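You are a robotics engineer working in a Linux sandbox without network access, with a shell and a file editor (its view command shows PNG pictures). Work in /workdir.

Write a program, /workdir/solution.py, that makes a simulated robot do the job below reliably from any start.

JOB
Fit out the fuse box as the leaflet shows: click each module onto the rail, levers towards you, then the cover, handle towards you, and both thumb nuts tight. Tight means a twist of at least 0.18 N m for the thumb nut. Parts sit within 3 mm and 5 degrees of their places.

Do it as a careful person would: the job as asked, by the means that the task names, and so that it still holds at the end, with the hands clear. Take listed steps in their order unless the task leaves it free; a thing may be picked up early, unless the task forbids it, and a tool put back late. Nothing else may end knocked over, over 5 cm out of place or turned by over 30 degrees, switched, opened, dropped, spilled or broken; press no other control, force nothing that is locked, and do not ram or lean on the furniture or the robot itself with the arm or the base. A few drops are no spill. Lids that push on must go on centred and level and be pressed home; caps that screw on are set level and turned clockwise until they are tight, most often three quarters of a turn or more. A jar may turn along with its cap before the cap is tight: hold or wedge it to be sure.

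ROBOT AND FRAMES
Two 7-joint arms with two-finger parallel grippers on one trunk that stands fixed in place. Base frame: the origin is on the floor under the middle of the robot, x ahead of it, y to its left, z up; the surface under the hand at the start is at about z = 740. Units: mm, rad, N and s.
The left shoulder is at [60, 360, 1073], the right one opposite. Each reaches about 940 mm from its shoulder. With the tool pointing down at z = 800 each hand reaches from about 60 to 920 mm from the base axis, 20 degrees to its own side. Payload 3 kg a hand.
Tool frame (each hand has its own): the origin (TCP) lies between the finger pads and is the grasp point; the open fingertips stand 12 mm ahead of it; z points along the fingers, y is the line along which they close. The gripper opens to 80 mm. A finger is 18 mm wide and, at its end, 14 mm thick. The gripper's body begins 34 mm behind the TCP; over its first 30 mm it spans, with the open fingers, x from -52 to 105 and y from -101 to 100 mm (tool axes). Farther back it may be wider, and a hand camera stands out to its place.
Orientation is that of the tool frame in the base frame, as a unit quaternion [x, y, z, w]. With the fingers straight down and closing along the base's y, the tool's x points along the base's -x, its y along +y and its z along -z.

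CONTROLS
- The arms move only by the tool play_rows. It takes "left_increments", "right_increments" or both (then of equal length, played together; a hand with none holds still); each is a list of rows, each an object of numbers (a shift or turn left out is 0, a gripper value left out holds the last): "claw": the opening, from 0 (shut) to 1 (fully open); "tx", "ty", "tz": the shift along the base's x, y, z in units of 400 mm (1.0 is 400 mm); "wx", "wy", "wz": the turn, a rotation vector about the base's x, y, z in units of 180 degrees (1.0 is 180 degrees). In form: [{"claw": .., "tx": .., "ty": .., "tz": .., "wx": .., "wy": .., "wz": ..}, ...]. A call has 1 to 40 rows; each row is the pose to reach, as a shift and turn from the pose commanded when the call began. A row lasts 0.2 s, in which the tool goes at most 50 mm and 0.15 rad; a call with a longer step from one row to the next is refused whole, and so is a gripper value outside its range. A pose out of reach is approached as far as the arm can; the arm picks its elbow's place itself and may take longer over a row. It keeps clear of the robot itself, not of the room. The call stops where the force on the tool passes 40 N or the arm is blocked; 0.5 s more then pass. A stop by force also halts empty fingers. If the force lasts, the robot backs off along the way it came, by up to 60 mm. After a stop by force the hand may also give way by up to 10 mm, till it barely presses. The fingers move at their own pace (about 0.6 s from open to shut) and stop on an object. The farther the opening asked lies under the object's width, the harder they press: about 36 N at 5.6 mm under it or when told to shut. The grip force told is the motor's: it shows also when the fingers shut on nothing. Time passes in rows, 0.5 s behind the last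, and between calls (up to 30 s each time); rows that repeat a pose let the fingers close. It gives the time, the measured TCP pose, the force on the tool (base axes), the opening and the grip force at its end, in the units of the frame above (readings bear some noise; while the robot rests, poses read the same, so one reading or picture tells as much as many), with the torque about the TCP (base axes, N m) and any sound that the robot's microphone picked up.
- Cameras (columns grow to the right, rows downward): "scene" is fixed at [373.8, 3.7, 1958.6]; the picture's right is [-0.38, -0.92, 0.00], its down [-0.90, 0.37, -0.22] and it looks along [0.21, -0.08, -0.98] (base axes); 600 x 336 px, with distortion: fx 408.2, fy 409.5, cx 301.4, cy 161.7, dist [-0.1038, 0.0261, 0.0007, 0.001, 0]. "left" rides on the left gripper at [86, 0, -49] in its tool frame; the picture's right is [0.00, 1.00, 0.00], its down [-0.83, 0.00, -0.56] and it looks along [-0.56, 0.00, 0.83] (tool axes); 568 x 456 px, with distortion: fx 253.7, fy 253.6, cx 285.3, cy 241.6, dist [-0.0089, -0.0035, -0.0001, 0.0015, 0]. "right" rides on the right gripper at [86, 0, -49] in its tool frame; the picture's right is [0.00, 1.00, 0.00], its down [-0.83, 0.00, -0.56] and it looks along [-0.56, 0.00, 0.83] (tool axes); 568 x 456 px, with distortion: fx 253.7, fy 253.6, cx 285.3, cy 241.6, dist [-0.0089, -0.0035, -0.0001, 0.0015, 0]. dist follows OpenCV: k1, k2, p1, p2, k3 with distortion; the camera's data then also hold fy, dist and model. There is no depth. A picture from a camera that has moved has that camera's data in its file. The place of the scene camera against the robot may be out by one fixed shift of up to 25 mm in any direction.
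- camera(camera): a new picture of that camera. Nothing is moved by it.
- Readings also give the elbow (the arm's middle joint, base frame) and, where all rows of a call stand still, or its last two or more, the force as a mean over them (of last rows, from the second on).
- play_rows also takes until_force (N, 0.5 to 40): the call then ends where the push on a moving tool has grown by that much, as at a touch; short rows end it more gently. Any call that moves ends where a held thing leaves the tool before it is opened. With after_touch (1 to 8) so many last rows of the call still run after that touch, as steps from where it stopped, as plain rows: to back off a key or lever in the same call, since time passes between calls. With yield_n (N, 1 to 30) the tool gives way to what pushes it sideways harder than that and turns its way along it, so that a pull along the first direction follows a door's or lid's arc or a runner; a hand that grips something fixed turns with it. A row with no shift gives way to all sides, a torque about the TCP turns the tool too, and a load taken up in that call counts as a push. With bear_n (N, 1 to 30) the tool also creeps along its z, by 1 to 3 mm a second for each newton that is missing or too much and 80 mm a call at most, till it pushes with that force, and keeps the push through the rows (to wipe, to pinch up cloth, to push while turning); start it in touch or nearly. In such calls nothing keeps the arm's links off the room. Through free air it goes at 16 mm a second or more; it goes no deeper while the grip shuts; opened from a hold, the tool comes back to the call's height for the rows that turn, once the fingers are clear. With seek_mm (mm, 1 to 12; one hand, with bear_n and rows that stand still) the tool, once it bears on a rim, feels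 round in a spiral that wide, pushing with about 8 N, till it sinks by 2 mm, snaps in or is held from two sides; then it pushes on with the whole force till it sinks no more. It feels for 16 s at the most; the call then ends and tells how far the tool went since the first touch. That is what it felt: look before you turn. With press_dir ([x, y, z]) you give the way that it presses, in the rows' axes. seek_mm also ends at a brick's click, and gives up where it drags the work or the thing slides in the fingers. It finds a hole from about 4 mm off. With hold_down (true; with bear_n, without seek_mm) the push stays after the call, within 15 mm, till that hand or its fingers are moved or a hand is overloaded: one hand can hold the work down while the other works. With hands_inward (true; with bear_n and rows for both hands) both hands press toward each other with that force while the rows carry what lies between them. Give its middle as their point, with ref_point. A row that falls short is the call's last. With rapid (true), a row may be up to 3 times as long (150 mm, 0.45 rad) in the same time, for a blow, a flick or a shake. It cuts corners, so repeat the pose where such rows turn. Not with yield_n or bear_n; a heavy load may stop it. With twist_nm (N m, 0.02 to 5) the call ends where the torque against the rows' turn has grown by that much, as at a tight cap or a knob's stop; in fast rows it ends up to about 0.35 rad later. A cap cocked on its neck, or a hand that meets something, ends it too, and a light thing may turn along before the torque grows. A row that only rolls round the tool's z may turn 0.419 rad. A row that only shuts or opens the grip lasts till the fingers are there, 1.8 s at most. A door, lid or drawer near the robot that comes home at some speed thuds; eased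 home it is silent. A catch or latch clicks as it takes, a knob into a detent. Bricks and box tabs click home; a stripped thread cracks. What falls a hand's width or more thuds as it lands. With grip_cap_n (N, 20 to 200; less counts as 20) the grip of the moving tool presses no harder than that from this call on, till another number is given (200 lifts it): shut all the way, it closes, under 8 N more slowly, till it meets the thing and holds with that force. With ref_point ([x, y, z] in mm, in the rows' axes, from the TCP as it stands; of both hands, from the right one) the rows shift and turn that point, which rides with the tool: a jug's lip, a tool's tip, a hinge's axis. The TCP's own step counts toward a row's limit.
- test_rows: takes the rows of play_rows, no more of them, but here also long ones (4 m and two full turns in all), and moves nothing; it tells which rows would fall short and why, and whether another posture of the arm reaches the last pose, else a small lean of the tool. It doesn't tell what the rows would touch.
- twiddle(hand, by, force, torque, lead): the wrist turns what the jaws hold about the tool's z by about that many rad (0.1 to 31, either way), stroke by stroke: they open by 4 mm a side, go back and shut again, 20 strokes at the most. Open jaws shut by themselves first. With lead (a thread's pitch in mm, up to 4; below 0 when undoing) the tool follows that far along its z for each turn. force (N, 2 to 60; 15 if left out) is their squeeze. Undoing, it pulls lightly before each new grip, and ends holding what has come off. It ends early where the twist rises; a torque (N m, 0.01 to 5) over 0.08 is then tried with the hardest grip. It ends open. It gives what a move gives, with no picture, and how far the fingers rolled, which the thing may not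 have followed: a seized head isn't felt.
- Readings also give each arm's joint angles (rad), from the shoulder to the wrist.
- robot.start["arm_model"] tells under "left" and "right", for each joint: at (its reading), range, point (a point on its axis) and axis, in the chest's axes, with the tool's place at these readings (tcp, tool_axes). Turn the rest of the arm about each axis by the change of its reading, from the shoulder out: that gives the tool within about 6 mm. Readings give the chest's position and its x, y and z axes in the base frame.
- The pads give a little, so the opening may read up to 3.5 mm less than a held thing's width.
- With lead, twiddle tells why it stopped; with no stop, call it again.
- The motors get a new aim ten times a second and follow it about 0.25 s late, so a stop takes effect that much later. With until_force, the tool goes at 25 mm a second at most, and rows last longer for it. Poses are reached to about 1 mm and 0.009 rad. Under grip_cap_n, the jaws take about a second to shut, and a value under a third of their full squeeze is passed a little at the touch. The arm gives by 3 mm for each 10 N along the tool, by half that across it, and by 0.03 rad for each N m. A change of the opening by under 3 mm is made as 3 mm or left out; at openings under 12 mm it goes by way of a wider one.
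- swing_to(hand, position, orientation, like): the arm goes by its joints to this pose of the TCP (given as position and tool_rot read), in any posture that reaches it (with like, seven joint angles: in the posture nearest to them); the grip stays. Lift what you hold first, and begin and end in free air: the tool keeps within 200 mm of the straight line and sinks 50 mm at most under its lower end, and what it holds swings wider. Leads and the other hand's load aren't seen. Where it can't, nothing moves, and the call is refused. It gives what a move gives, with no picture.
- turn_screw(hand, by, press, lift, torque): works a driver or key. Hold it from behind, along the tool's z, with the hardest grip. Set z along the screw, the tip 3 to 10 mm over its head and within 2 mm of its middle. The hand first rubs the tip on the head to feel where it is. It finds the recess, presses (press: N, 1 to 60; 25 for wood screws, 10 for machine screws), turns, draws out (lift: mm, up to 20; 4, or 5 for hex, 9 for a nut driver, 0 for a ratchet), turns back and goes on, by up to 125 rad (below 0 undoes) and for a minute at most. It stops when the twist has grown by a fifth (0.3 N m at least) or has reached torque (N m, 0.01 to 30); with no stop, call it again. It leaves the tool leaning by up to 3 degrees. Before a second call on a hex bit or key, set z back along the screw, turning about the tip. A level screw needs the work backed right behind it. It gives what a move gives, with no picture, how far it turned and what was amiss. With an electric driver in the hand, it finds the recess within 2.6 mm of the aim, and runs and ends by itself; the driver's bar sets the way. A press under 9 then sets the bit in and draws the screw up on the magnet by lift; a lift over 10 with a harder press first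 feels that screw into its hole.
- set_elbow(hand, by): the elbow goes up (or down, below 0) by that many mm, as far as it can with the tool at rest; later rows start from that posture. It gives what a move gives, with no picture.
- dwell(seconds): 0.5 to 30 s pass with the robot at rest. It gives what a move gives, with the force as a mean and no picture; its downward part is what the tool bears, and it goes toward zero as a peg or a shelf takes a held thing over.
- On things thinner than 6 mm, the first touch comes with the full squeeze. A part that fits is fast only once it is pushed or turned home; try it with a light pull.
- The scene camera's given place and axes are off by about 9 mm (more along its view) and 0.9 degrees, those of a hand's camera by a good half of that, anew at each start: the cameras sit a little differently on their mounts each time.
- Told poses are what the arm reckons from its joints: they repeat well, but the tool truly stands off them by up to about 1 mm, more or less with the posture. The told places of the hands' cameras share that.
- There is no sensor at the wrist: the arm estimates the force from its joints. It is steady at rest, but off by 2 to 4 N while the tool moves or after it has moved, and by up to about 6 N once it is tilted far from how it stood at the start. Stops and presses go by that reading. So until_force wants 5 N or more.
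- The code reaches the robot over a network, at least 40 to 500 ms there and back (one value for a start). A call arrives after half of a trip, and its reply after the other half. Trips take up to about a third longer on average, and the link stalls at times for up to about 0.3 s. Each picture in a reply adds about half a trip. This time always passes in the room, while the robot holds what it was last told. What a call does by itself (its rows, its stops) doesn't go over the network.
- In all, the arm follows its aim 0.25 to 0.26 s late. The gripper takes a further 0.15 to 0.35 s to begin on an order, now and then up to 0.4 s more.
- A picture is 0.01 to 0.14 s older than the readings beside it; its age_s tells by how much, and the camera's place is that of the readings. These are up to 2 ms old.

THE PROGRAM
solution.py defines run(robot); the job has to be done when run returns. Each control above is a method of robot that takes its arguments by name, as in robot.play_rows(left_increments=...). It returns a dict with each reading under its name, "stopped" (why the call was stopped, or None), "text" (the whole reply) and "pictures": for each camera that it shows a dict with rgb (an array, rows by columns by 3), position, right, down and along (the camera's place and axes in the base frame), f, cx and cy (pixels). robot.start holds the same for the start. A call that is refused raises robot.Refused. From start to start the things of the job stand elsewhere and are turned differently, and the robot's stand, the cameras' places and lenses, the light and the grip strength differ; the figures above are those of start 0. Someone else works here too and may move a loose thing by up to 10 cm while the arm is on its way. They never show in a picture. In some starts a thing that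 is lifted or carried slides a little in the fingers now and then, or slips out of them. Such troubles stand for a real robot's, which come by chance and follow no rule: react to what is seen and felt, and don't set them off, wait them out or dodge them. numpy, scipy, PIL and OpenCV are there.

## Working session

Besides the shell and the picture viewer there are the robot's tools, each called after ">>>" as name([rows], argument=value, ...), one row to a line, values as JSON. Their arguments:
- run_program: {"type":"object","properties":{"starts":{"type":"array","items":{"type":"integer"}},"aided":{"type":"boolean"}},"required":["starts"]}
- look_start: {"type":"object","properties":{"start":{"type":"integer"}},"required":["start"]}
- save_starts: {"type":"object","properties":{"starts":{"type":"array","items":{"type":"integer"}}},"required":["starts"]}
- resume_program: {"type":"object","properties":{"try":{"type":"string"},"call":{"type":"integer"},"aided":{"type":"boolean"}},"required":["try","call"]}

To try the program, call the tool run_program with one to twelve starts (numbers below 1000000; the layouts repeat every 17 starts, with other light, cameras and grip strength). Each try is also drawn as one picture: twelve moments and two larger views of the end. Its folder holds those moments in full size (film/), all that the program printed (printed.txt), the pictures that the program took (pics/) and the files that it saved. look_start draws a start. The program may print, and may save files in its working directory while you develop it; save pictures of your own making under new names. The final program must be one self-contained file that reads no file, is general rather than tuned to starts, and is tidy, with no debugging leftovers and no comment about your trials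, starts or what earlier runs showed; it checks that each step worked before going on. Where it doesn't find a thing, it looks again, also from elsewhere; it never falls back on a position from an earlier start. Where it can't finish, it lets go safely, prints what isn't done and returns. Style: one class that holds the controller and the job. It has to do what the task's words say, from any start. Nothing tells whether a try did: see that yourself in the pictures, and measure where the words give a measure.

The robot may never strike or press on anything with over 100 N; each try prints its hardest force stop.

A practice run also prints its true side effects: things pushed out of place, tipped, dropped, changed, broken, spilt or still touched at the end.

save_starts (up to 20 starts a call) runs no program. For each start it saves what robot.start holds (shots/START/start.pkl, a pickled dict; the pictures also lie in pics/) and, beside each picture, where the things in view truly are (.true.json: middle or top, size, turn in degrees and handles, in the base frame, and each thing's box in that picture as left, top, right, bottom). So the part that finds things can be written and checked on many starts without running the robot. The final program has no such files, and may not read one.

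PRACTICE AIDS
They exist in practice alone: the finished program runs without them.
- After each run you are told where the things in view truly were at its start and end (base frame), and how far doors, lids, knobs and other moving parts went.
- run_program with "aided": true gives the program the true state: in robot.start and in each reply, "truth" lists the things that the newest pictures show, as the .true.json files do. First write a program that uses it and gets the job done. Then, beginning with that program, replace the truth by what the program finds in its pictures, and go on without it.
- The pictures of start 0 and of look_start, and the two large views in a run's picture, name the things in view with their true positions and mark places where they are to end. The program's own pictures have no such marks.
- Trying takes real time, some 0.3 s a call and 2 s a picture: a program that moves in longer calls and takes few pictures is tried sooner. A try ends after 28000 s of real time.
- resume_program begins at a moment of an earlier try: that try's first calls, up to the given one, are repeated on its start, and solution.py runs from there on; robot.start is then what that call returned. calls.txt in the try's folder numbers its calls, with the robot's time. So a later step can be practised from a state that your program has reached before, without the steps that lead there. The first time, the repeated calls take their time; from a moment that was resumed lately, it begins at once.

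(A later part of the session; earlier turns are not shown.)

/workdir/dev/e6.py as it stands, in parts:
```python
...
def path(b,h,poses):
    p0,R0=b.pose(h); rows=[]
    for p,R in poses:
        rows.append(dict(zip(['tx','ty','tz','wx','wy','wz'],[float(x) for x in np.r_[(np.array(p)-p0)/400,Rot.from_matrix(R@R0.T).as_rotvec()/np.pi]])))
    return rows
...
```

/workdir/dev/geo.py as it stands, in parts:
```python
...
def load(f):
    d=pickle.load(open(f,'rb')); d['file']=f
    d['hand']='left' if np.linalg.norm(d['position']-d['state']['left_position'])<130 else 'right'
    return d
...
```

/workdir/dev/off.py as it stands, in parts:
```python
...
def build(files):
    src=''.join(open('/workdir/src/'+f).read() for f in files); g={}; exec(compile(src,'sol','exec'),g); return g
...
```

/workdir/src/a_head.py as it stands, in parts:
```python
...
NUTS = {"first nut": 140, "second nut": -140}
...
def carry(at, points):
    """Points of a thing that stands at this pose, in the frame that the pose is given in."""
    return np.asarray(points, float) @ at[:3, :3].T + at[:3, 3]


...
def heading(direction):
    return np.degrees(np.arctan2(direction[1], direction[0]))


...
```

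View /tmp/a.png

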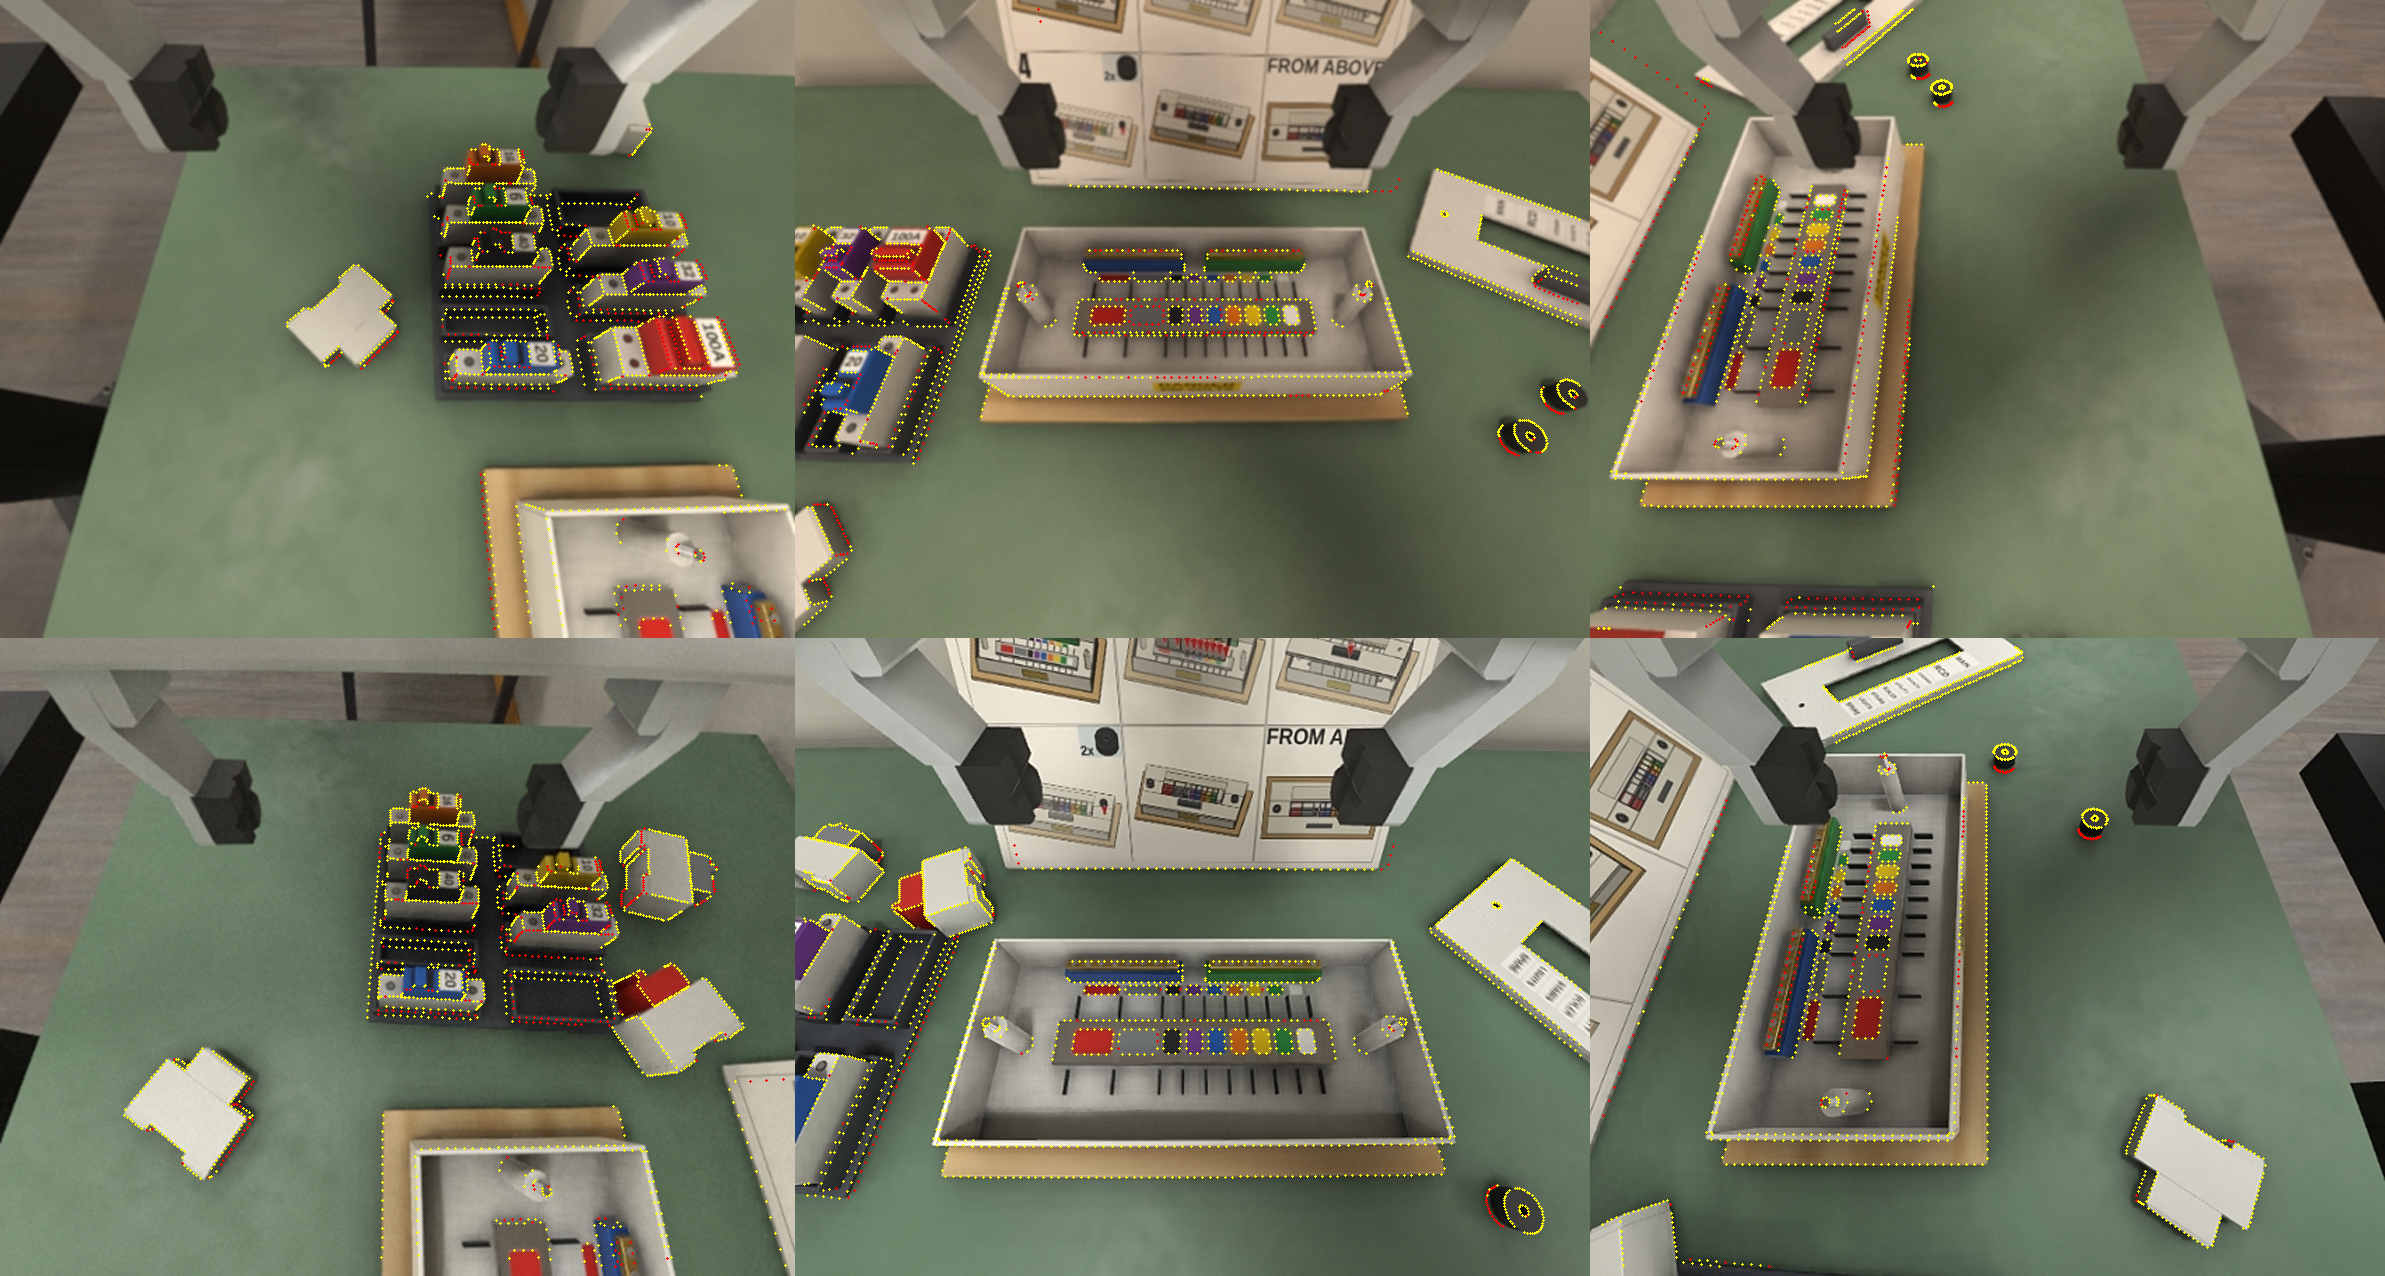

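```bash
cd /workdir/dev; export OMP_NUM_THREADS=1 OPENBLAS_NUM_THREADS=1; cat > /tmp/q.py <<'E'
import sys; sys.path.insert(0,'/workdir/dev')
from off import *
g=build(['a_head.py','b_vision.py']); globals().update({k:v for k,v in g.items() if not k.startswith('__')})
S=pickle.load(open('/workdir/shots/0/start.pkl','rb')); print(S['arm_model']); print([k for k in S])
for k in range(17,34):
    G,_,_=pickle.load(open(f'/tmp/gt{k}.pkl','rb')); h=carry(G['cover'],[-51.5,0,0])[:2]-[60,-360]
    print(k,G['cover'][:3,3],'yaw',round(heading(G['cover'][:3,0])),'dist',round(norm(h)),'radial share of y',round(abs(h@G['cover'][:2,1])/norm(h),2),[G[n][:2,3].round().tolist() for n in NUTS])
ims=[]
for f in ('p007_pre','p008_held','p009_over','p010_done','p002_held','p004_over','p005_over','p006_in'):
    d=pickle.load(open(f'/workdir/runs/007_start0/{f}.pkl','rb')); ims.append(cv2.rotate(np.asarray(d['rgb'])[:,:,::-1].copy(),cv2.ROTATE_180))
cv2.imwrite('/tmp/a.png',np.vstack([np.hstack(ims[:4]),np.hstack(ims[4:])]))
E
python3 /tmp/q.py; cat /workdir/runs/007_start0/printed.txt | cut -c1-420 | tail -32
```

```text
{'left': {'at': [0.13265, -0.09477, 0.10629, 2.35934, 0.01344, 0.87633, 0.23038], 'range': [[-2.86234, 2.86234], [-1.72788, 1.72788], [-2.86234, 2.86234], [0.10472, 3.03687], [-2.86234, 2.86234], [-0.57596, 3.12414], [-3.64774, 2.07694]], 'point': [[60.0, 360.0, 0.0], [60.0, 360.0, 0.0], [30.4, 364.0, 314.6], [110.1, 344.5, 322.3], [448.6, 264.1, 140.1], [448.6, 264.1, 140.1], [534.3, 244.0, 33.1]], 'axis': [[0.0, 0.0, -1.0], [0.1322, 0.9912, 0.0], [0.0938, -0.0125, -0.9955], [0.2362, 0.9717, 0.01], [-0.7483, 0.1753, 0.6398], [0.2278, 0.9737, -0.0003], [-0.0002, 0.0004, 1.0]], 'slides': [False, False, False, False, False, False, False], 'tcp': [534.4, 244.0, -66.9], 'tool_axes':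 [[-1.0, -0.0006, -0.0002], [-0.0006, 1.0, -0.0004], [0.0002, -0.0004, -1.0]]}, 'right': {'at': [0.09023, 0.04346, -0.01065, 2.00835, 0.00122, 1.08856, 0.07906], 'range': [[-2.86234, 2.86234], [-1.72788, 1.72788], [-2.86234, 2.86234], [0.10472, 3.03687], [-2.86234, 2.86234], [-0.57596, 3.12414], [-3.64774, 2.07694]], 'point': [[60.0, -360.0, 0.0], [60.0, -360.0, 0.0], [73.7, -358.8, 315.7], [155.8, -352.2, 312.1], [533.2, -322.2, 207.6], [533.2, -322.2, 207.6], [621.1, -315.2, 100.7]], 'axis': [[0.0, 0.0, 1.0], [-0.0901, 0.9959, 0.0], [0.0433, 0.0039, 0.9991], [-0.0795, 0.9968, -0.0005], [0.8837, 0.0702, -0.4627], [-0.0789, 0.9969, 0.0006], [0.0012, 0.0007, -1.0]], 'slides': [False, False, False, False, False, False, False], 'tcp': [621.2, -315.1, 0.7], 'tool_axes': [[-1.0, 0.0, -0.0012], [0.0, 1.0, 0.0007], [0.0012, 0.0007, -1.0]]}}
['stopped', 'text', 'time_s', 'left_position', 'left_tool_rot', 'left_force', 'left_moment', 'left_grip_width', 'left_finger_force', 'left_joint angles', 'left_elbow', 'right_position', 'right_tool_rot', 'right_force', 'right_moment', 'right_grip_width', 'right_finger_force', 'right_joint angles', 'right_elbow', 'chest position', 'chest axes', 'pictures', 'arm_model']
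17 [ 714.35 -539.3   740.09] yaw -2 dist 628 radial share of y 0.24 [[486.0, -442.0], [511.0, -328.0]]
18 [ 814.3  -427.98  740.08] yaw -37 dist 714 radial share of y 0.56 [[504.0, -208.0], [617.0, -236.0]]
19 [ 744.76 -536.98  740.07] yaw -44 dist 663 radial share of y 0.52 [[452.0, -265.0], [586.0, -336.0]]
20 [ 807.9  -470.94  740.14] yaw -1 dist 705 radial share of y 0.14 [[524.0, -337.0], [593.0, -372.0]]
21 [ 841.68 -456.79  740.06] yaw 115 dist 816 radial share of y 0.82 [[712.0, -323.0], [641.0, -170.0]]
22 [ 801.87 -593.44  740.03] yaw -64 dist 743 radial share of y 0.76 [[437.0, -382.0], [520.0, -355.0]]
23 [ 891.93 -506.08  740.07] yaw -101 dist 847 radial share of y 1.0 [[605.0, -282.0], [530.0, -279.0]]
24 [ 747.95 -475.02  740.03] yaw 160 dist 748 radial share of y 0.17 [[543.0, -306.0], [468.0, -385.0]]
25 [ 815.93 -602.64  740.02] yaw -13 dist 743 radial share of y 0.1 [[476.0, -307.0], [397.0, -325.0]]
26 [ 854.68 -626.08  740.02] yaw -30 dist 788 radial share of y 0.21 [[673.0, -481.0], [707.0, -536.0]]
27 [ 657.08 -465.69  740.01] yaw -46 dist 566 radial share of y 0.63 [[541.0, -384.0], [457.0, -274.0]]
28 [ 844.62 -481.87  740.08] yaw 0 dist 743 radial share of y 0.16 [[554.0, -237.0], [657.0, -338.0]]
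29 [ 741.5  -609.74  740.08] yaw 126 dist 769 radial share of y 0.52 [[596.0, -430.0], [505.0, -331.0]]
30 [ 707.99 -415.57  740.13] yaw -3 dist 599 radial share of y 0.03 [[527.0, -231.0], [438.0, -266.0]]
31 [ 876.24 -510.37  740.07] yaw -77 dist 811 radial share of y 0.94 [[701.0, -346.0], [533.0, -341.0]]
32 [ 809.9  -575.11  740.08] yaw -92 dist 769 radial share of y 0.98 [[579.0, -504.0], [614.0, -428.0]]
33 [ 741.87 -625.82  740.05] yaw -66 dist 696 radial share of y 0.74 [[543.0, -453.0], [447.0, -311.0]]
right still {'bear_n': 6} [674.3, -309.6, 829.9] [0.0, 1.0, -0.001, 0.002] F [-1.4, 0.2, 6.0] M [-0.01, 0.04, 0.11] w 25.1 36.1 stop None t 57.0 []
   TRUTH [('thumb nut', [675.0, -310.0, 824.0], 174.0, 0, [815.0, 832.0]), ('thumb nut', [511.0, -328.0, 748.0], 69.0, 0, [740.0, 757.0])]
tw [675.4, -309.0, 827.3] [-0.279, 0.96, -0.002, 0.0] [0.5, -0.5, 0.9] [-0.07, -0.13, -0.01] 39.4 108.4 None ['fingers rolled: 12.008', 'strokes: 6']
   TRUTH [('thumb nut', [675.0, -310.0, 822.0], -154.0, 0, [813.0, 830.0]), ('thumb nut', [511.0, -328.0, 748.0], 69.0, 0, [740.0, 757.0])]
tw [674.6, -309.4, 825.5] [0.847, 0.532, 0.003, -0.004] [0.4, -0.9, 1.3] [-0.13, 0.05, -0.08] 39.4 151.8 None ['fingers rolled: 12.008', 'strokes: 5']
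   TRUTH [('thumb nut', [675.0, -310.0, 820.0], -123.0, 0, [811.0, 828.0]), ('thumb nut', [511.0, -328.0, 748.0], 69.0, 0, [740.0, 757.0])]
tw [674.7, -309.6, 823.3] [0.664, 0.748, 0.004, 0.001] [1.6, -0.4, 0.6] [-0.1, 0.08, 0.0] 39.4 204.6 None ['fingers rolled: 12.008', 'strokes: 5']
   TRUTH [('thumb nut', [675.0, -310.0, 818.0], -92.0, 0, [809.0, 826.0]), ('thumb nut', [511.0, -328.0, 748.0], 69.0, 0, [740.0, 757.0])]
tw [674.8, -309.8, 822.4] [0.22, 0.976, 0.0, 0.002] [0.4, -1.5, 0.7] [-0.06, -0.02, 0.03] 39.6 239.1 the twist at the wrist rose to the torque asked for ['fingers rolled: 2.827', 'strokes: 4', 'stopped: the twist at the wrist rose to the torque asked for']
   TRUTH [('thumb nut', [674.0, -310.0, 817.0], 131.0, 0, [809.0, 826.0]), ('thumb nut', [511.0, -328.0, 748.0], 69.0, 0, [740.0, 757.0])]
right still {} [674.8, -309.8, 822.4] [0.22, 0.976, 0.0, 0.002] F [0.4, -1.6, 0.7] M [-0.08, -0.02, 0.05] w 44.7 0.1 stop None t 242.1 []
right -> [ 675. -310.  900.] err [-0.3  0.2 -0.3] [0.14 0.09 0.  ] F [0.6, -1.3, -0.6] M [-0.01, -0.07, -0.27] w 44.7 0.1 stop None []
right -> [ 511. -328.  790.] err [0.6 0.2 0.9] [0.11 0.11 0.11] F [-0.1, -0.9, 0.4] M [-0.04, 0.05, -0.04] w 44.7 0.1 stop None []
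right -> [ 511. -328.  755.] err [ 0.2  0.4 -1.1] [0.11 0.23 0.23] F [1.2, -1.0, 0.4] M [-0.03, 0.0, 0.01] w 44.7 0.1 stop None []
right still {} [511.1, -327.6, 754.1] [-0.001, 1.0, -0.003, -0.003] F [1.2, -1.4, 1.1] M [0.0, -0.01, -0.05] w 23.5 36.2 stop None t 251.3 []
right -> [ 511. -328.  880.] err [-0.2 -0.2  0.2] [ 0.23 -0.23  0.11] F [1.0, 0.2, -0.1] M [-0.06, 0.12, 0.01] w 23.5 35.3 stop None []
right -> [675. -30. 880.] err [-0.3  0.9  0.1] [ 0.   -0.23  0.  ] F [-0.1, -0.1, -1.1] M [-0.06, -0.2, 0.01] w 23.5 36.2 stop None []
right -> [675. -30. 842.] err [ 0.  -0.7  0.4] [-0.11 -0.11  0.  ] F [0.2, -1.0, 1.6] M [-0.04, 0.01, 0.15] w 23.5 35.9 stop None []
right -> [675. -30. 815.] err [-0.3  0.3 14.3] [-0.11  0.    0.  ] F [0.2, -0.6, 1.1] M [0.0, 0.0, 0.29] w 23.5 36.0 stop stopped in row 8 (right hand): the force on the tool changed by as much as was asked; the commanded pose now lies on the row's line, as far along as the tool got ["stopped in row 8 (right hand): the force on the tool changed by as much as was asked; the commanded pose now lies on the row's line, a
   TRUTH [('thumb nut', [675.0, -30.0, 824.0], 68.0, 0, [815.0, 832.0])]
right still {'bear_n': 6} [674.8, -29.6, 829.3] [0.0, 1.0, -0.001, 0.0] F [-4.8, -2.3, 7.2] M [-0.02, 0.01, 0.26] w 23.5 36.2 stop None t 263.6 []
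   TRUTH [('thumb nut', [675.0, -30.0, 824.0], 68.0, 0, [815.0, 832.0])]
tw [675.2, -29.9, 826.6] [-0.275, 0.962, -0.001, -0.007] [1.2, -0.5, 0.9] [-0.17, -0.05, -0.02] 37.8 315.5 None ['fingers rolled: 12.008', 'strokes: 6']
   TRUTH [('thumb nut', [675.0, -30.0, 822.0], 100.0, 0, [813.0, 830.0])]
tw [675.0, -30.0, 824.3] [-0.531, 0.848, -0.001, -0.009] [1.2, -1.0, 0.3] [0.15, 0.08, -0.06] 37.8 368.0 None ['fingers rolled: 12.008', 'strokes: 6']
   TRUTH [('thumb nut', [675.0, -30.0, 820.0], 131.0, 0, [811.0, 828.0])]
tw [674.4, -30.1, 822.3] [0.67, 0.743, -0.009, 0.001] [1.9, -1.0, 0.6] [-0.02, 0.06, -0.24] 37.8 412.0 None ['fingers rolled: 12.008', 'strokes: 5']
   TRUTH [('thumb nut', [675.0, -30.0, 818.0], 163.0, 0, [809.0, 826.0])]
tw [674.4, -29.7, 822.4] [0.025, 1.0, -0.001, -0.008] [1.0, 0.3, -0.3] [-0.15, -0.05, -0.13] 37.2 438.8 the twist at the wrist rose to the torque asked for ['fingers rolled: 2.269', 'strokes: 3', 'stopped: the twist at the wrist rose to the torque asked for']
   TRUTH [('thumb nut', [674.0, -30.0, 817.0], 23.0, 0, [809.0, 826.0])]
right still {} [674.4, -29.7, 822.4] [0.025, 1.0, -0.001, -0.008] F [0.8, 0.4, -0.3] M [-0.14, -0.06, -0.13] w 45.1 0.1 stop None t 441.6 []
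right -> [675. -30. 900.] err [-0.3  0.   0. ] [-0.   -0.11  0.  ] F [1.1, -0.5, -0.1] M [-0.2, 0.01, -0.1] w 45.1 0.2 stop None []
```

View /tmp/a.png

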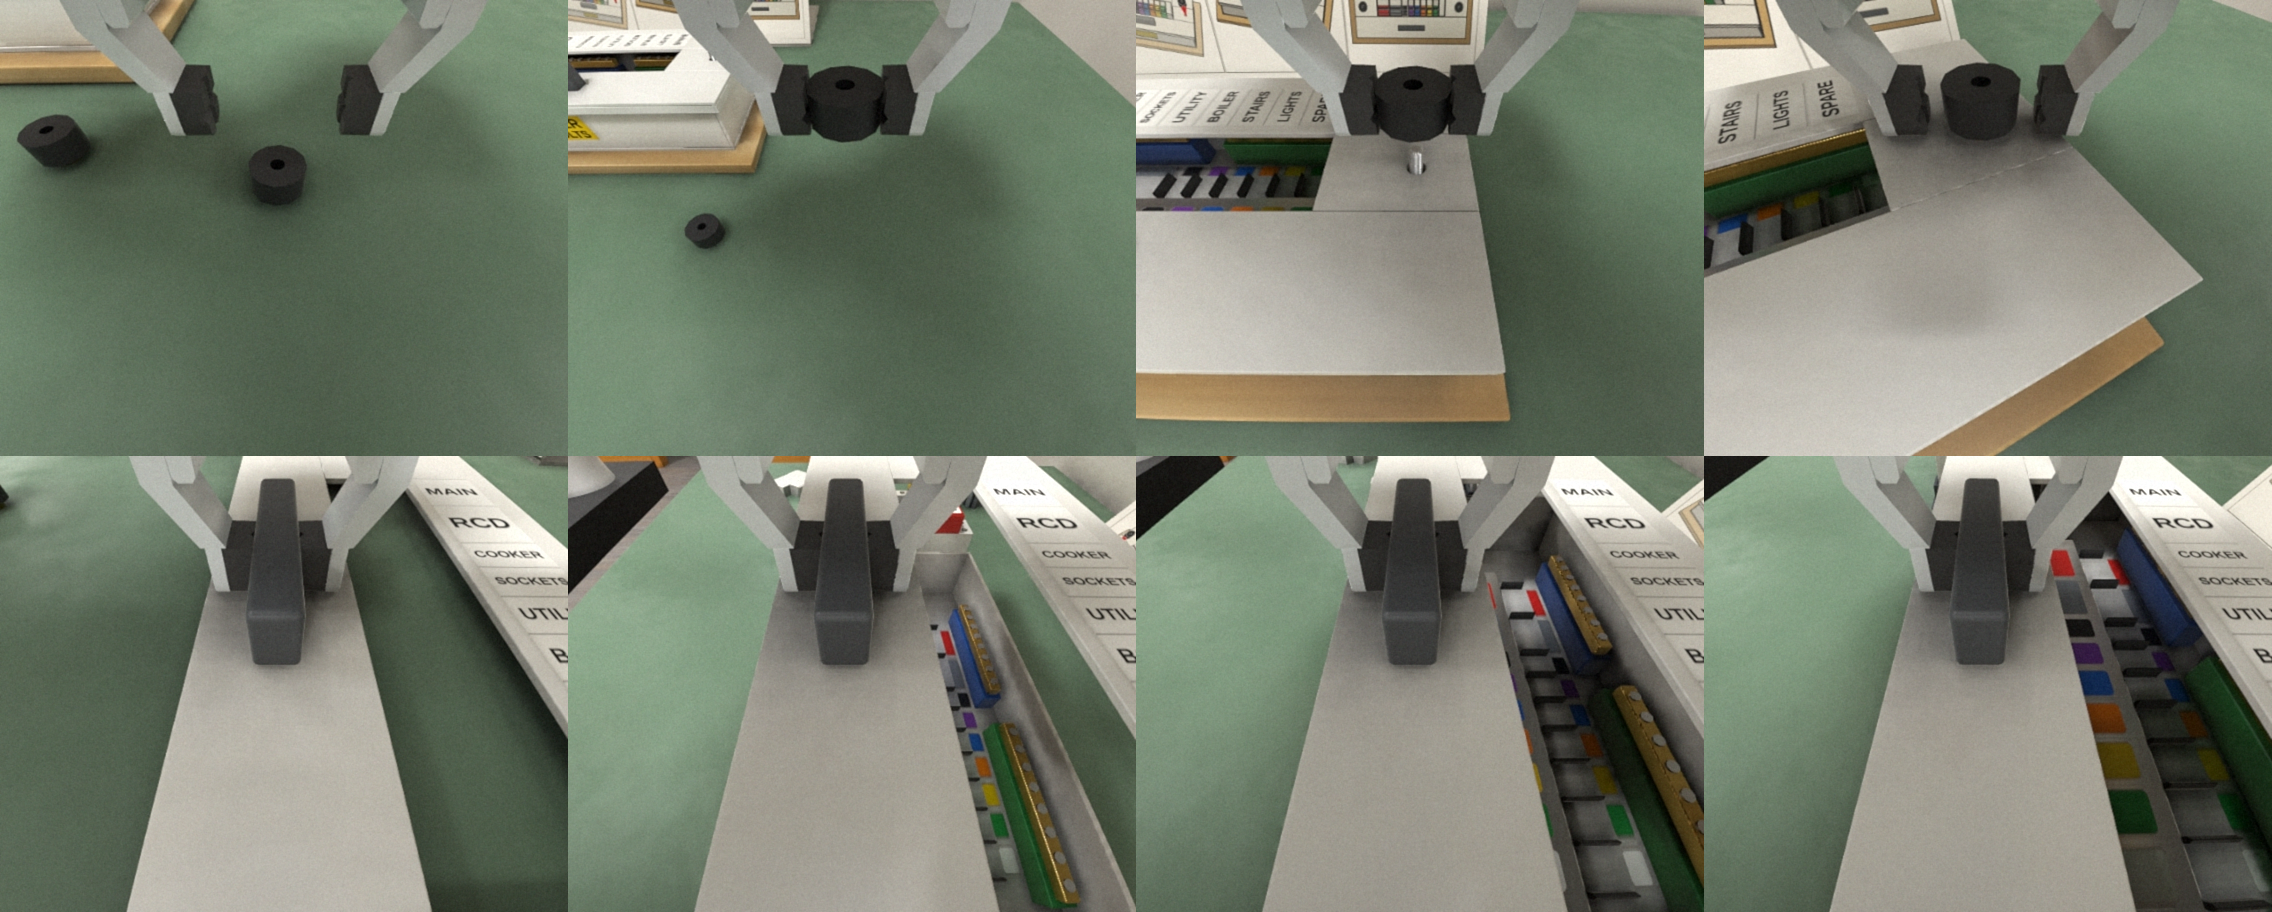

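```bash
cd /workdir; df -h . /tmp; ls runs/010_start27/pics | head; cat runs/010_start27/pics/001*.json | head -c 900; echo; du -sh runs/*|tail -3; grep -n -A1 "^\[" runs/010_start27/printed.txt | head; head -c 1500 runs/010_start27/calls.txt; grep -v TRUTH runs/006_start0/printed.txt | cut -c1-330 | tail -40
```

```text
Filesystem      Size  Used Avail Use% Mounted on
/dev/vda        252G  2.3G   79G   3% /
/dev/vda        252G  2.3G   79G   3% /
000_left.json
000_left.png
000_right.json
000_right.png
000_scene.json
000_scene.png
041_left.json
041_left.png
045_left.json
045_left.png

22M	runs/009_start32
22M	runs/009_start33
26M	runs/010_start27
48:[0.014, 0.354, -0.403, 2.45, 1.192, 1.567, 0.29] [240.8, 390.0, 1343.0]
49-   TRUTH [('grey trip switch', [521.0, 418.0, 758.0], 57.0, 90, [740.0, 775.0])]
--
52:[-0.012, 0.639, -0.351, 2.33, 1.272, 1.567, 0.133] [310.0, 390.9, 1279.9]
53-   TRUTH [('grey trip switch', [521.0, 418.0, 758.0], 57.0, 90, [740.0, 775.0])]
--
71:[0.052, 0.302, -0.134, 2.585, 1.466, 1.461, 0.258] [233.2, 361.9, 1350.0]
72-   TRUTH [('blank module', [431.0, 193.0, 857.0], 90.0, 1, [822.0, 892.0])]
--
75:[0.072, 0.578, -0.14, 2.464, 1.513, 1.475, 0.101] [300.9, 353.8, 1292.9]
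1 3.6 s play_rows
2 4.7 s play_rows
3 4.8 s test_rows
4 4.8 s test_rows
5 4.8 s test_rows
6 4.9 s test_rows
7 4.9 s test_rows
8 5.0 s test_rows
9 5.0 s test_rows
10 5.1 s test_rows
11 5.1 s test_rows
12 5.2 s test_rows
13 5.2 s test_rows
14 5.3 s test_rows
15 5.3 s test_rows
16 5.3 s test_rows
17 5.4 s test_rows
18 5.4 s test_rows
19 5.5 s test_rows
20 5.5 s test_rows
21 5.6 s test_rows
22 5.6 s test_rows
23 5.7 s test_rows
24 5.7 s test_rows
25 5.8 s test_rows
26 5.8 s test_rows
27 5.9 s test_rows
28 5.9 s test_rows
29 6.0 s test_rows
30 6.0 s test_rows
31 6.0 s test_rows
32 6.1 s test_rows
33 6.1 s test_rows
34 6.2 s test_rows
35 6.2 s test_rows
36 6.3 s test_rows
37 6.3 s test_rows
38 6.4 s test_rows
39 7.6 s play_rows
40 7.7 s camera
41 9.2 s play_rows
42 10.6 s play_rows
43 10.6 s camera
44 12.5 s play_rows
45 12.8 s camera
46 14.4 s play_rows
47 14.5 s camera
48 17.0 s play_rows
49 17.1 s camera
50 19.0 s play_rows
51 20.1 s play_rows
52 22.0 s play_rows
53 24.6 s play_rows
54 24.6 s camera
55 24.7 s camera
56 24.8 s camera
57 25.8 s play_rows
58 27.8 s play_rows
59 27.8 s camera
60 27.9 s camera
61 29.9 s play_rows
62 29.9 s camera
63 30.0 s camera
64 31.0 s play_rows
65 32.1 s play_rows
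66 34.7 s play_rows
67 34.7 s camera
68 34.8 s camera
69 37.8 s play_rows
70 37.8 s camera
71 39.4 s play_rows
72 40.9 s play_rows
73 41.0 s camera
74 42.1 s play_rows
75 42.2 s camera
76 44.8 s play_rows
77 44.8 s camera
78 46.7 s play_rows
79 46.7 s camera
80 47.9 s play_rows
81 50.6right rel [0, 0, -2] {} [675.4, -188.6, 823.7] [-0.707, 0.707, 0.001, 0.002] F [-3.1, 1.4, 11.7] M [0.07, 0.14, 0.12] w 45.1 t 23.5 []
right rel [0, 0, -2] {} [675.9, -188.6, 822.8] [-0.707, 0.707, 0.001, 0.002] F [-3.5, 1.3, 13.7] M [0.05, 0.09, 0.13] w 45.1 t 25.1 []
right rel [0, 0, -2] {} [676.2, -188.6, 822.3] [0.707, -0.707, -0.002, -0.002] F [-4.4, 1.0, 17.7] M [-0.01, 0.55, 0.15] w 45.1 t 26.7 []
right rel [0, 0, -2] {} [676.3, -188.5, 822.3] [0.707, -0.707, -0.001, -0.001] F [-3.9, 0.6, 18.8] M [-0.04, 0.11, 0.08] w 45.1 t 28.4 []
right rel [0, 0, -2] {} [676.4, -188.6, 822.2] [0.707, -0.707, -0.002, -0.002] F [-4.0, 1.6, 22.0] M [-0.02, 0.17, 0.08] w 45.1 t 30.0 []
right rel [0, 0, -2] {} [676.5, -188.4, 822.1] [-0.707, 0.707, 0.001, 0.0] F [-6.3, 0.1, 26.6] M [-0.13, 0.42, 0.09] w 45.1 t 31.7 []
right rel [0, 0, -2] {} [676.6, -188.5, 822.0] [-0.707, 0.707, 0.002, 0.001] F [-6.4, 0.9, 30.1] M [-0.09, 0.49, 0.09] w 45.1 t 33.3 []
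right rel [0, 0, -2] {} [676.8, -188.3, 821.7] [0.707, -0.707, -0.003, 0.001] F [-6.6, 0.7, 33.9] M [-0.16, 0.72, 0.09] w 45.1 t 35.0 []
right rel [0, 0, -2] {} [676.9, -188.2, 821.7] [0.707, -0.707, -0.003, 0.003] F [-7.6, 0.2, 37.8] M [-0.2, 0.85, 0.08] w 45.1 t 36.5 []
right rel [0, 0, -2] {} [677.3, -188.4, 821.8] [0.707, -0.707, -0.007, 0.005] F [-1.9, 1.6, 3.5] M [-0.01, 0.23, 0.16] w 45.1 t 37.7 ['stops so far: 1, the hardest at 40 N', 'stopped in row 2 (right hand): the force on the tool passed its limit at 40 N (the readings are from after the stop); the commanded pose is now the measure
right still {} [677.3, -188.4, 822.1] [-0.706, 0.708, 0.004, -0.004] F [-0.5, 0.5, 5.0] M [-0.07, 0.08, 0.09] w 53.9 0.3 stop None t 40.7 ['stops so far: 1, the hardest at 40 N']
right -> [ 675. -188.  900.] err [ 0.3  0.  -1.4] [-0.16 -0.16  0.  ] F [0.0, -0.7, 0.3] M [-0.03, -0.03, -0.05] w 53.9 0.1 stop None ['stops so far: 1, the hardest at 40 N']
right still {} [616.5, 144.5, 806.1] [-0.706, 0.708, 0.001, 0.001] F [0.4, 1.2, 3.4] M [-0.18, 0.0, 0.08] w 45.1 36.0 stop None t 50.3 ['stops so far: 1, the hardest at 40 N']
right -> [ 674. -152.  826.] err [-0.3 -0.3 -0.1] [ 0.    0.16 -0.16] F [0.8, -0.9, 0.1] M [-0.14, -0.34, 0.0] w 45.1 36.0 stop None ['stops so far: 1, the hardest at 40 N']
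right rel [0, 0, -2] {} [674.0, -152.6, 825.0] [-0.706, 0.708, 0.003, -0.001] F [0.2, -1.1, 3.2] M [-0.15, -0.27, 0.02] w 45.1 t 57.5 ['stops so far: 1, the hardest at 40 N']
right rel [0, 0, -2] {} [674.0, -152.5, 824.5] [-0.706, 0.708, 0.003, -0.001] F [-0.5, -1.1, 6.1] M [-0.18, -0.24, 0.04] w 45.1 t 59.2 ['stops so far: 1, the hardest at 40 N']
right rel [0, 0, -2] {} [674.2, -152.5, 824.2] [-0.707, 0.707, 0.003, -0.001] F [-1.4, -1.5, 8.4] M [-0.18, -0.16, 0.03] w 45.1 t 60.8 ['stops so far: 1, the hardest at 40 N']
right rel [0, 0, -2] {} [674.5, -152.6, 823.2] [-0.707, 0.707, 0.002, -0.002] F [-2.4, -1.8, 11.4] M [-0.22, -0.13, 0.01] w 45.1 t 62.4 ['stops so far: 1, the hardest at 40 N']
right rel [0, 0, -2] {} [674.5, -152.5, 822.8] [-0.707, 0.707, 0.001, -0.001] F [-1.4, -2.6, 13.6] M [-0.25, -0.09, 0.03] w 45.1 t 64.0 ['stops so far: 1, the hardest at 40 N']
right rel [0, 0, -2] {} [674.8, -152.2, 822.4] [0.707, -0.707, -0.001, 0.002] F [-2.6, -3.3, 16.2] M [-0.27, -0.03, 0.03] w 45.1 t 65.6 ['stops so far: 1, the hardest at 40 N']
right rel [0, 0, -2] {} [675.2, -152.0, 819.6] [0.707, -0.707, 0.0, 0.001] F [-1.5, -3.6, 14.2] M [-0.26, -0.17, 0.02] w 45.1 t 67.3 ['heard: snap', 'stops so far: 1, the hardest at 40 N']
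right rel [0, 0, -2] {} [675.1, -152.1, 818.5] [-0.707, 0.707, 0.0, 0.0] F [-2.4, -2.6, 16.3] M [-0.27, -0.05, 0.05] w 45.1 t 68.9 ['stops so far: 1, the hardest at 40 N']
right rel [0, 0, -2] {} [675.1, -152.0, 818.4] [-0.707, 0.707, -0.001, 0.0] F [-4.0, -3.3, 18.5] M [-0.22, -0.65, -0.07] w 45.1 t 70.5 ['stops so far: 1, the hardest at 40 N']
right rel [0, 0, -2] {} [675.1, -152.0, 818.4] [-0.707, 0.707, 0.0, 0.001] F [-5.4, -3.2, 22.0] M [-0.07, -0.62, 0.03] w 45.1 t 72.2 ['stops so far: 1, the hardest at 40 N']
right rel [0, 0, -2] {} [675.2, -152.0, 818.4] [-0.707, 0.707, 0.0, 0.001] F [-6.6, -4.8, 25.8] M [-0.12, -0.6, -0.06] w 45.1 t 73.8 ['stops so far: 1, the hardest at 40 N']
right rel [0, 0, -2] {} [675.3, -152.0, 818.4] [-0.707, 0.707, 0.0, 0.001] F [-10.3, -5.2, 30.7] M [0.04, -0.6, 0.03] w 45.1 t 75.6 ['stops so far: 1, the hardest at 40 N']
right rel [0, 0, -2] {} [675.4, -152.0, 818.4] [-0.707, 0.707, 0.0, 0.001] F [-9.6, -5.3, 33.0] M [0.08, -0.44, -0.06] w 45.1 t 77.2 ['stops so far: 1, the hardest at 40 N']
right rel [0, 0, -2] {} [675.5, -152.0, 818.4] [-0.707, 0.707, 0.0, 0.001] F [-5.3, -1.6, 5.7] M [-0.04, -0.32, -0.05] w 45.1 t 78.3 ['stops so far: 2, the hardest at 42 N', 'stopped in row 2 (right hand): the force on the tool passed its limit at 42 N (the readings are from after the stop); the commanded pose is now the measure
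right still {} [675.4, -151.9, 818.5] [-0.707, 0.707, 0.0, 0.001] F [-0.5, -0.1, 0.9] M [-0.09, -0.2, -0.02] w 53.9 0.2 stop None t 81.7 ['stops so far: 2, the hardest at 42 N']
right -> [ 674. -152.  900.] err [ 0.6 -0.8 -1.2] [ 0.08 -0.08  0.  ] F [0.3, 0.5, -0.6] M [-0.11, -0.02, -0.05] w 53.9 0.0 stop None ['stops so far: 2, the hardest at 42 N']
right still {} [616.5, 187.5, 805.9] [0.709, -0.705, 0.0, -0.001] F [2.8, 0.5, 5.4] M [-0.13, 0.33, -0.06] w 45.1 35.8 stop None t 91.2 ['stops so far: 2, the hardest at 42 N']
right -> [ 675. -242.  826.] err [-0.3  0.  -0.4] [ 0.16 -0.    0.  ] F [0.5, -1.2, 0.8] M [-0.09, 0.11, 0.02] w 45.1 36.3 stop None ['stops so far: 2, the hardest at 42 N']
right -> [ 675. -242.  810.] err [ 0.6  0.  14.3] [ 0.24 -0.08  0.16] F [1.8, -0.6, 0.5] M [-0.11, 0.0, 0.07] w 45.1 35.8 stop stopped in row 3 (right hand): the force on the tool changed by as much as was asked; the commanded pose now lies on the row's line, as far along as the tool got ['stops so far: 2, the hardest at 42 N', 
right still {'bear_n': 30, 'yield_n': 2} [676.0, -241.7, 818.6] [0.707, -0.707, -0.002, 0.006] F [1.4, 0.0, 2.0] M [0.02, 0.11, -0.03] w 45.1 35.9 stop stopped in row 10 (right hand): the force on the tool passed its limit at 40 N (the readings are from after the stop); the commanded pose is now the measured one t 101.7 ['heard:
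[676.0, -241.7, 818.6] [1.1, -0.3, 1.6]
right rel [0, 0, 0] {} [676.0, -241.7, 818.6] [0.707, -0.707, -0.003, 0.005] F [1.0, -0.4, 1.3] M [0.04, -0.05, -0.02] w 45.1 t 105.1 ['stops so far: 3, the hardest at 42 N']
right rel [0, 0, 2] {} [676.0, -241.7, 818.6] [0.707, -0.707, -0.003, 0.005] F [1.6, -0.3, -4.3] M [0.06, -0.06, -0.03] w 45.1 t 106.8 ['stops so far: 3, the hardest at 42 N']
right rel [0, 0, 2] {} [676.1, -241.7, 818.6] [0.707, -0.707, -0.003, 0.005] F [1.7, -0.2, -10.4] M [0.06, -0.1, -0.03] w 45.1 t 108.4 ['stops so far: 3, the hardest at 42 N']
right still {} [676.2, -241.7, 818.7] [-0.707, 0.707, 0.004, -0.006] F [1.3, -0.1, 1.3] M [-0.03, -0.05, -0.02] w 53.9 0.1 stop None t 112.3 ['stops so far: 3, the hardest at 42 N']
right -> [ 675. -242.  900.] err [ 0.1 -0.3  3.6] [-0.16  0.49  0.  ] F [1.2, 0.7, -0.2] M [-0.18, 0.08, -0.02] w 53.9 0.0 stop None ['stops so far: 3, the hardest at 42 N']cat: 'runs/010_start27/pics/001*.json': No such file or directory
```

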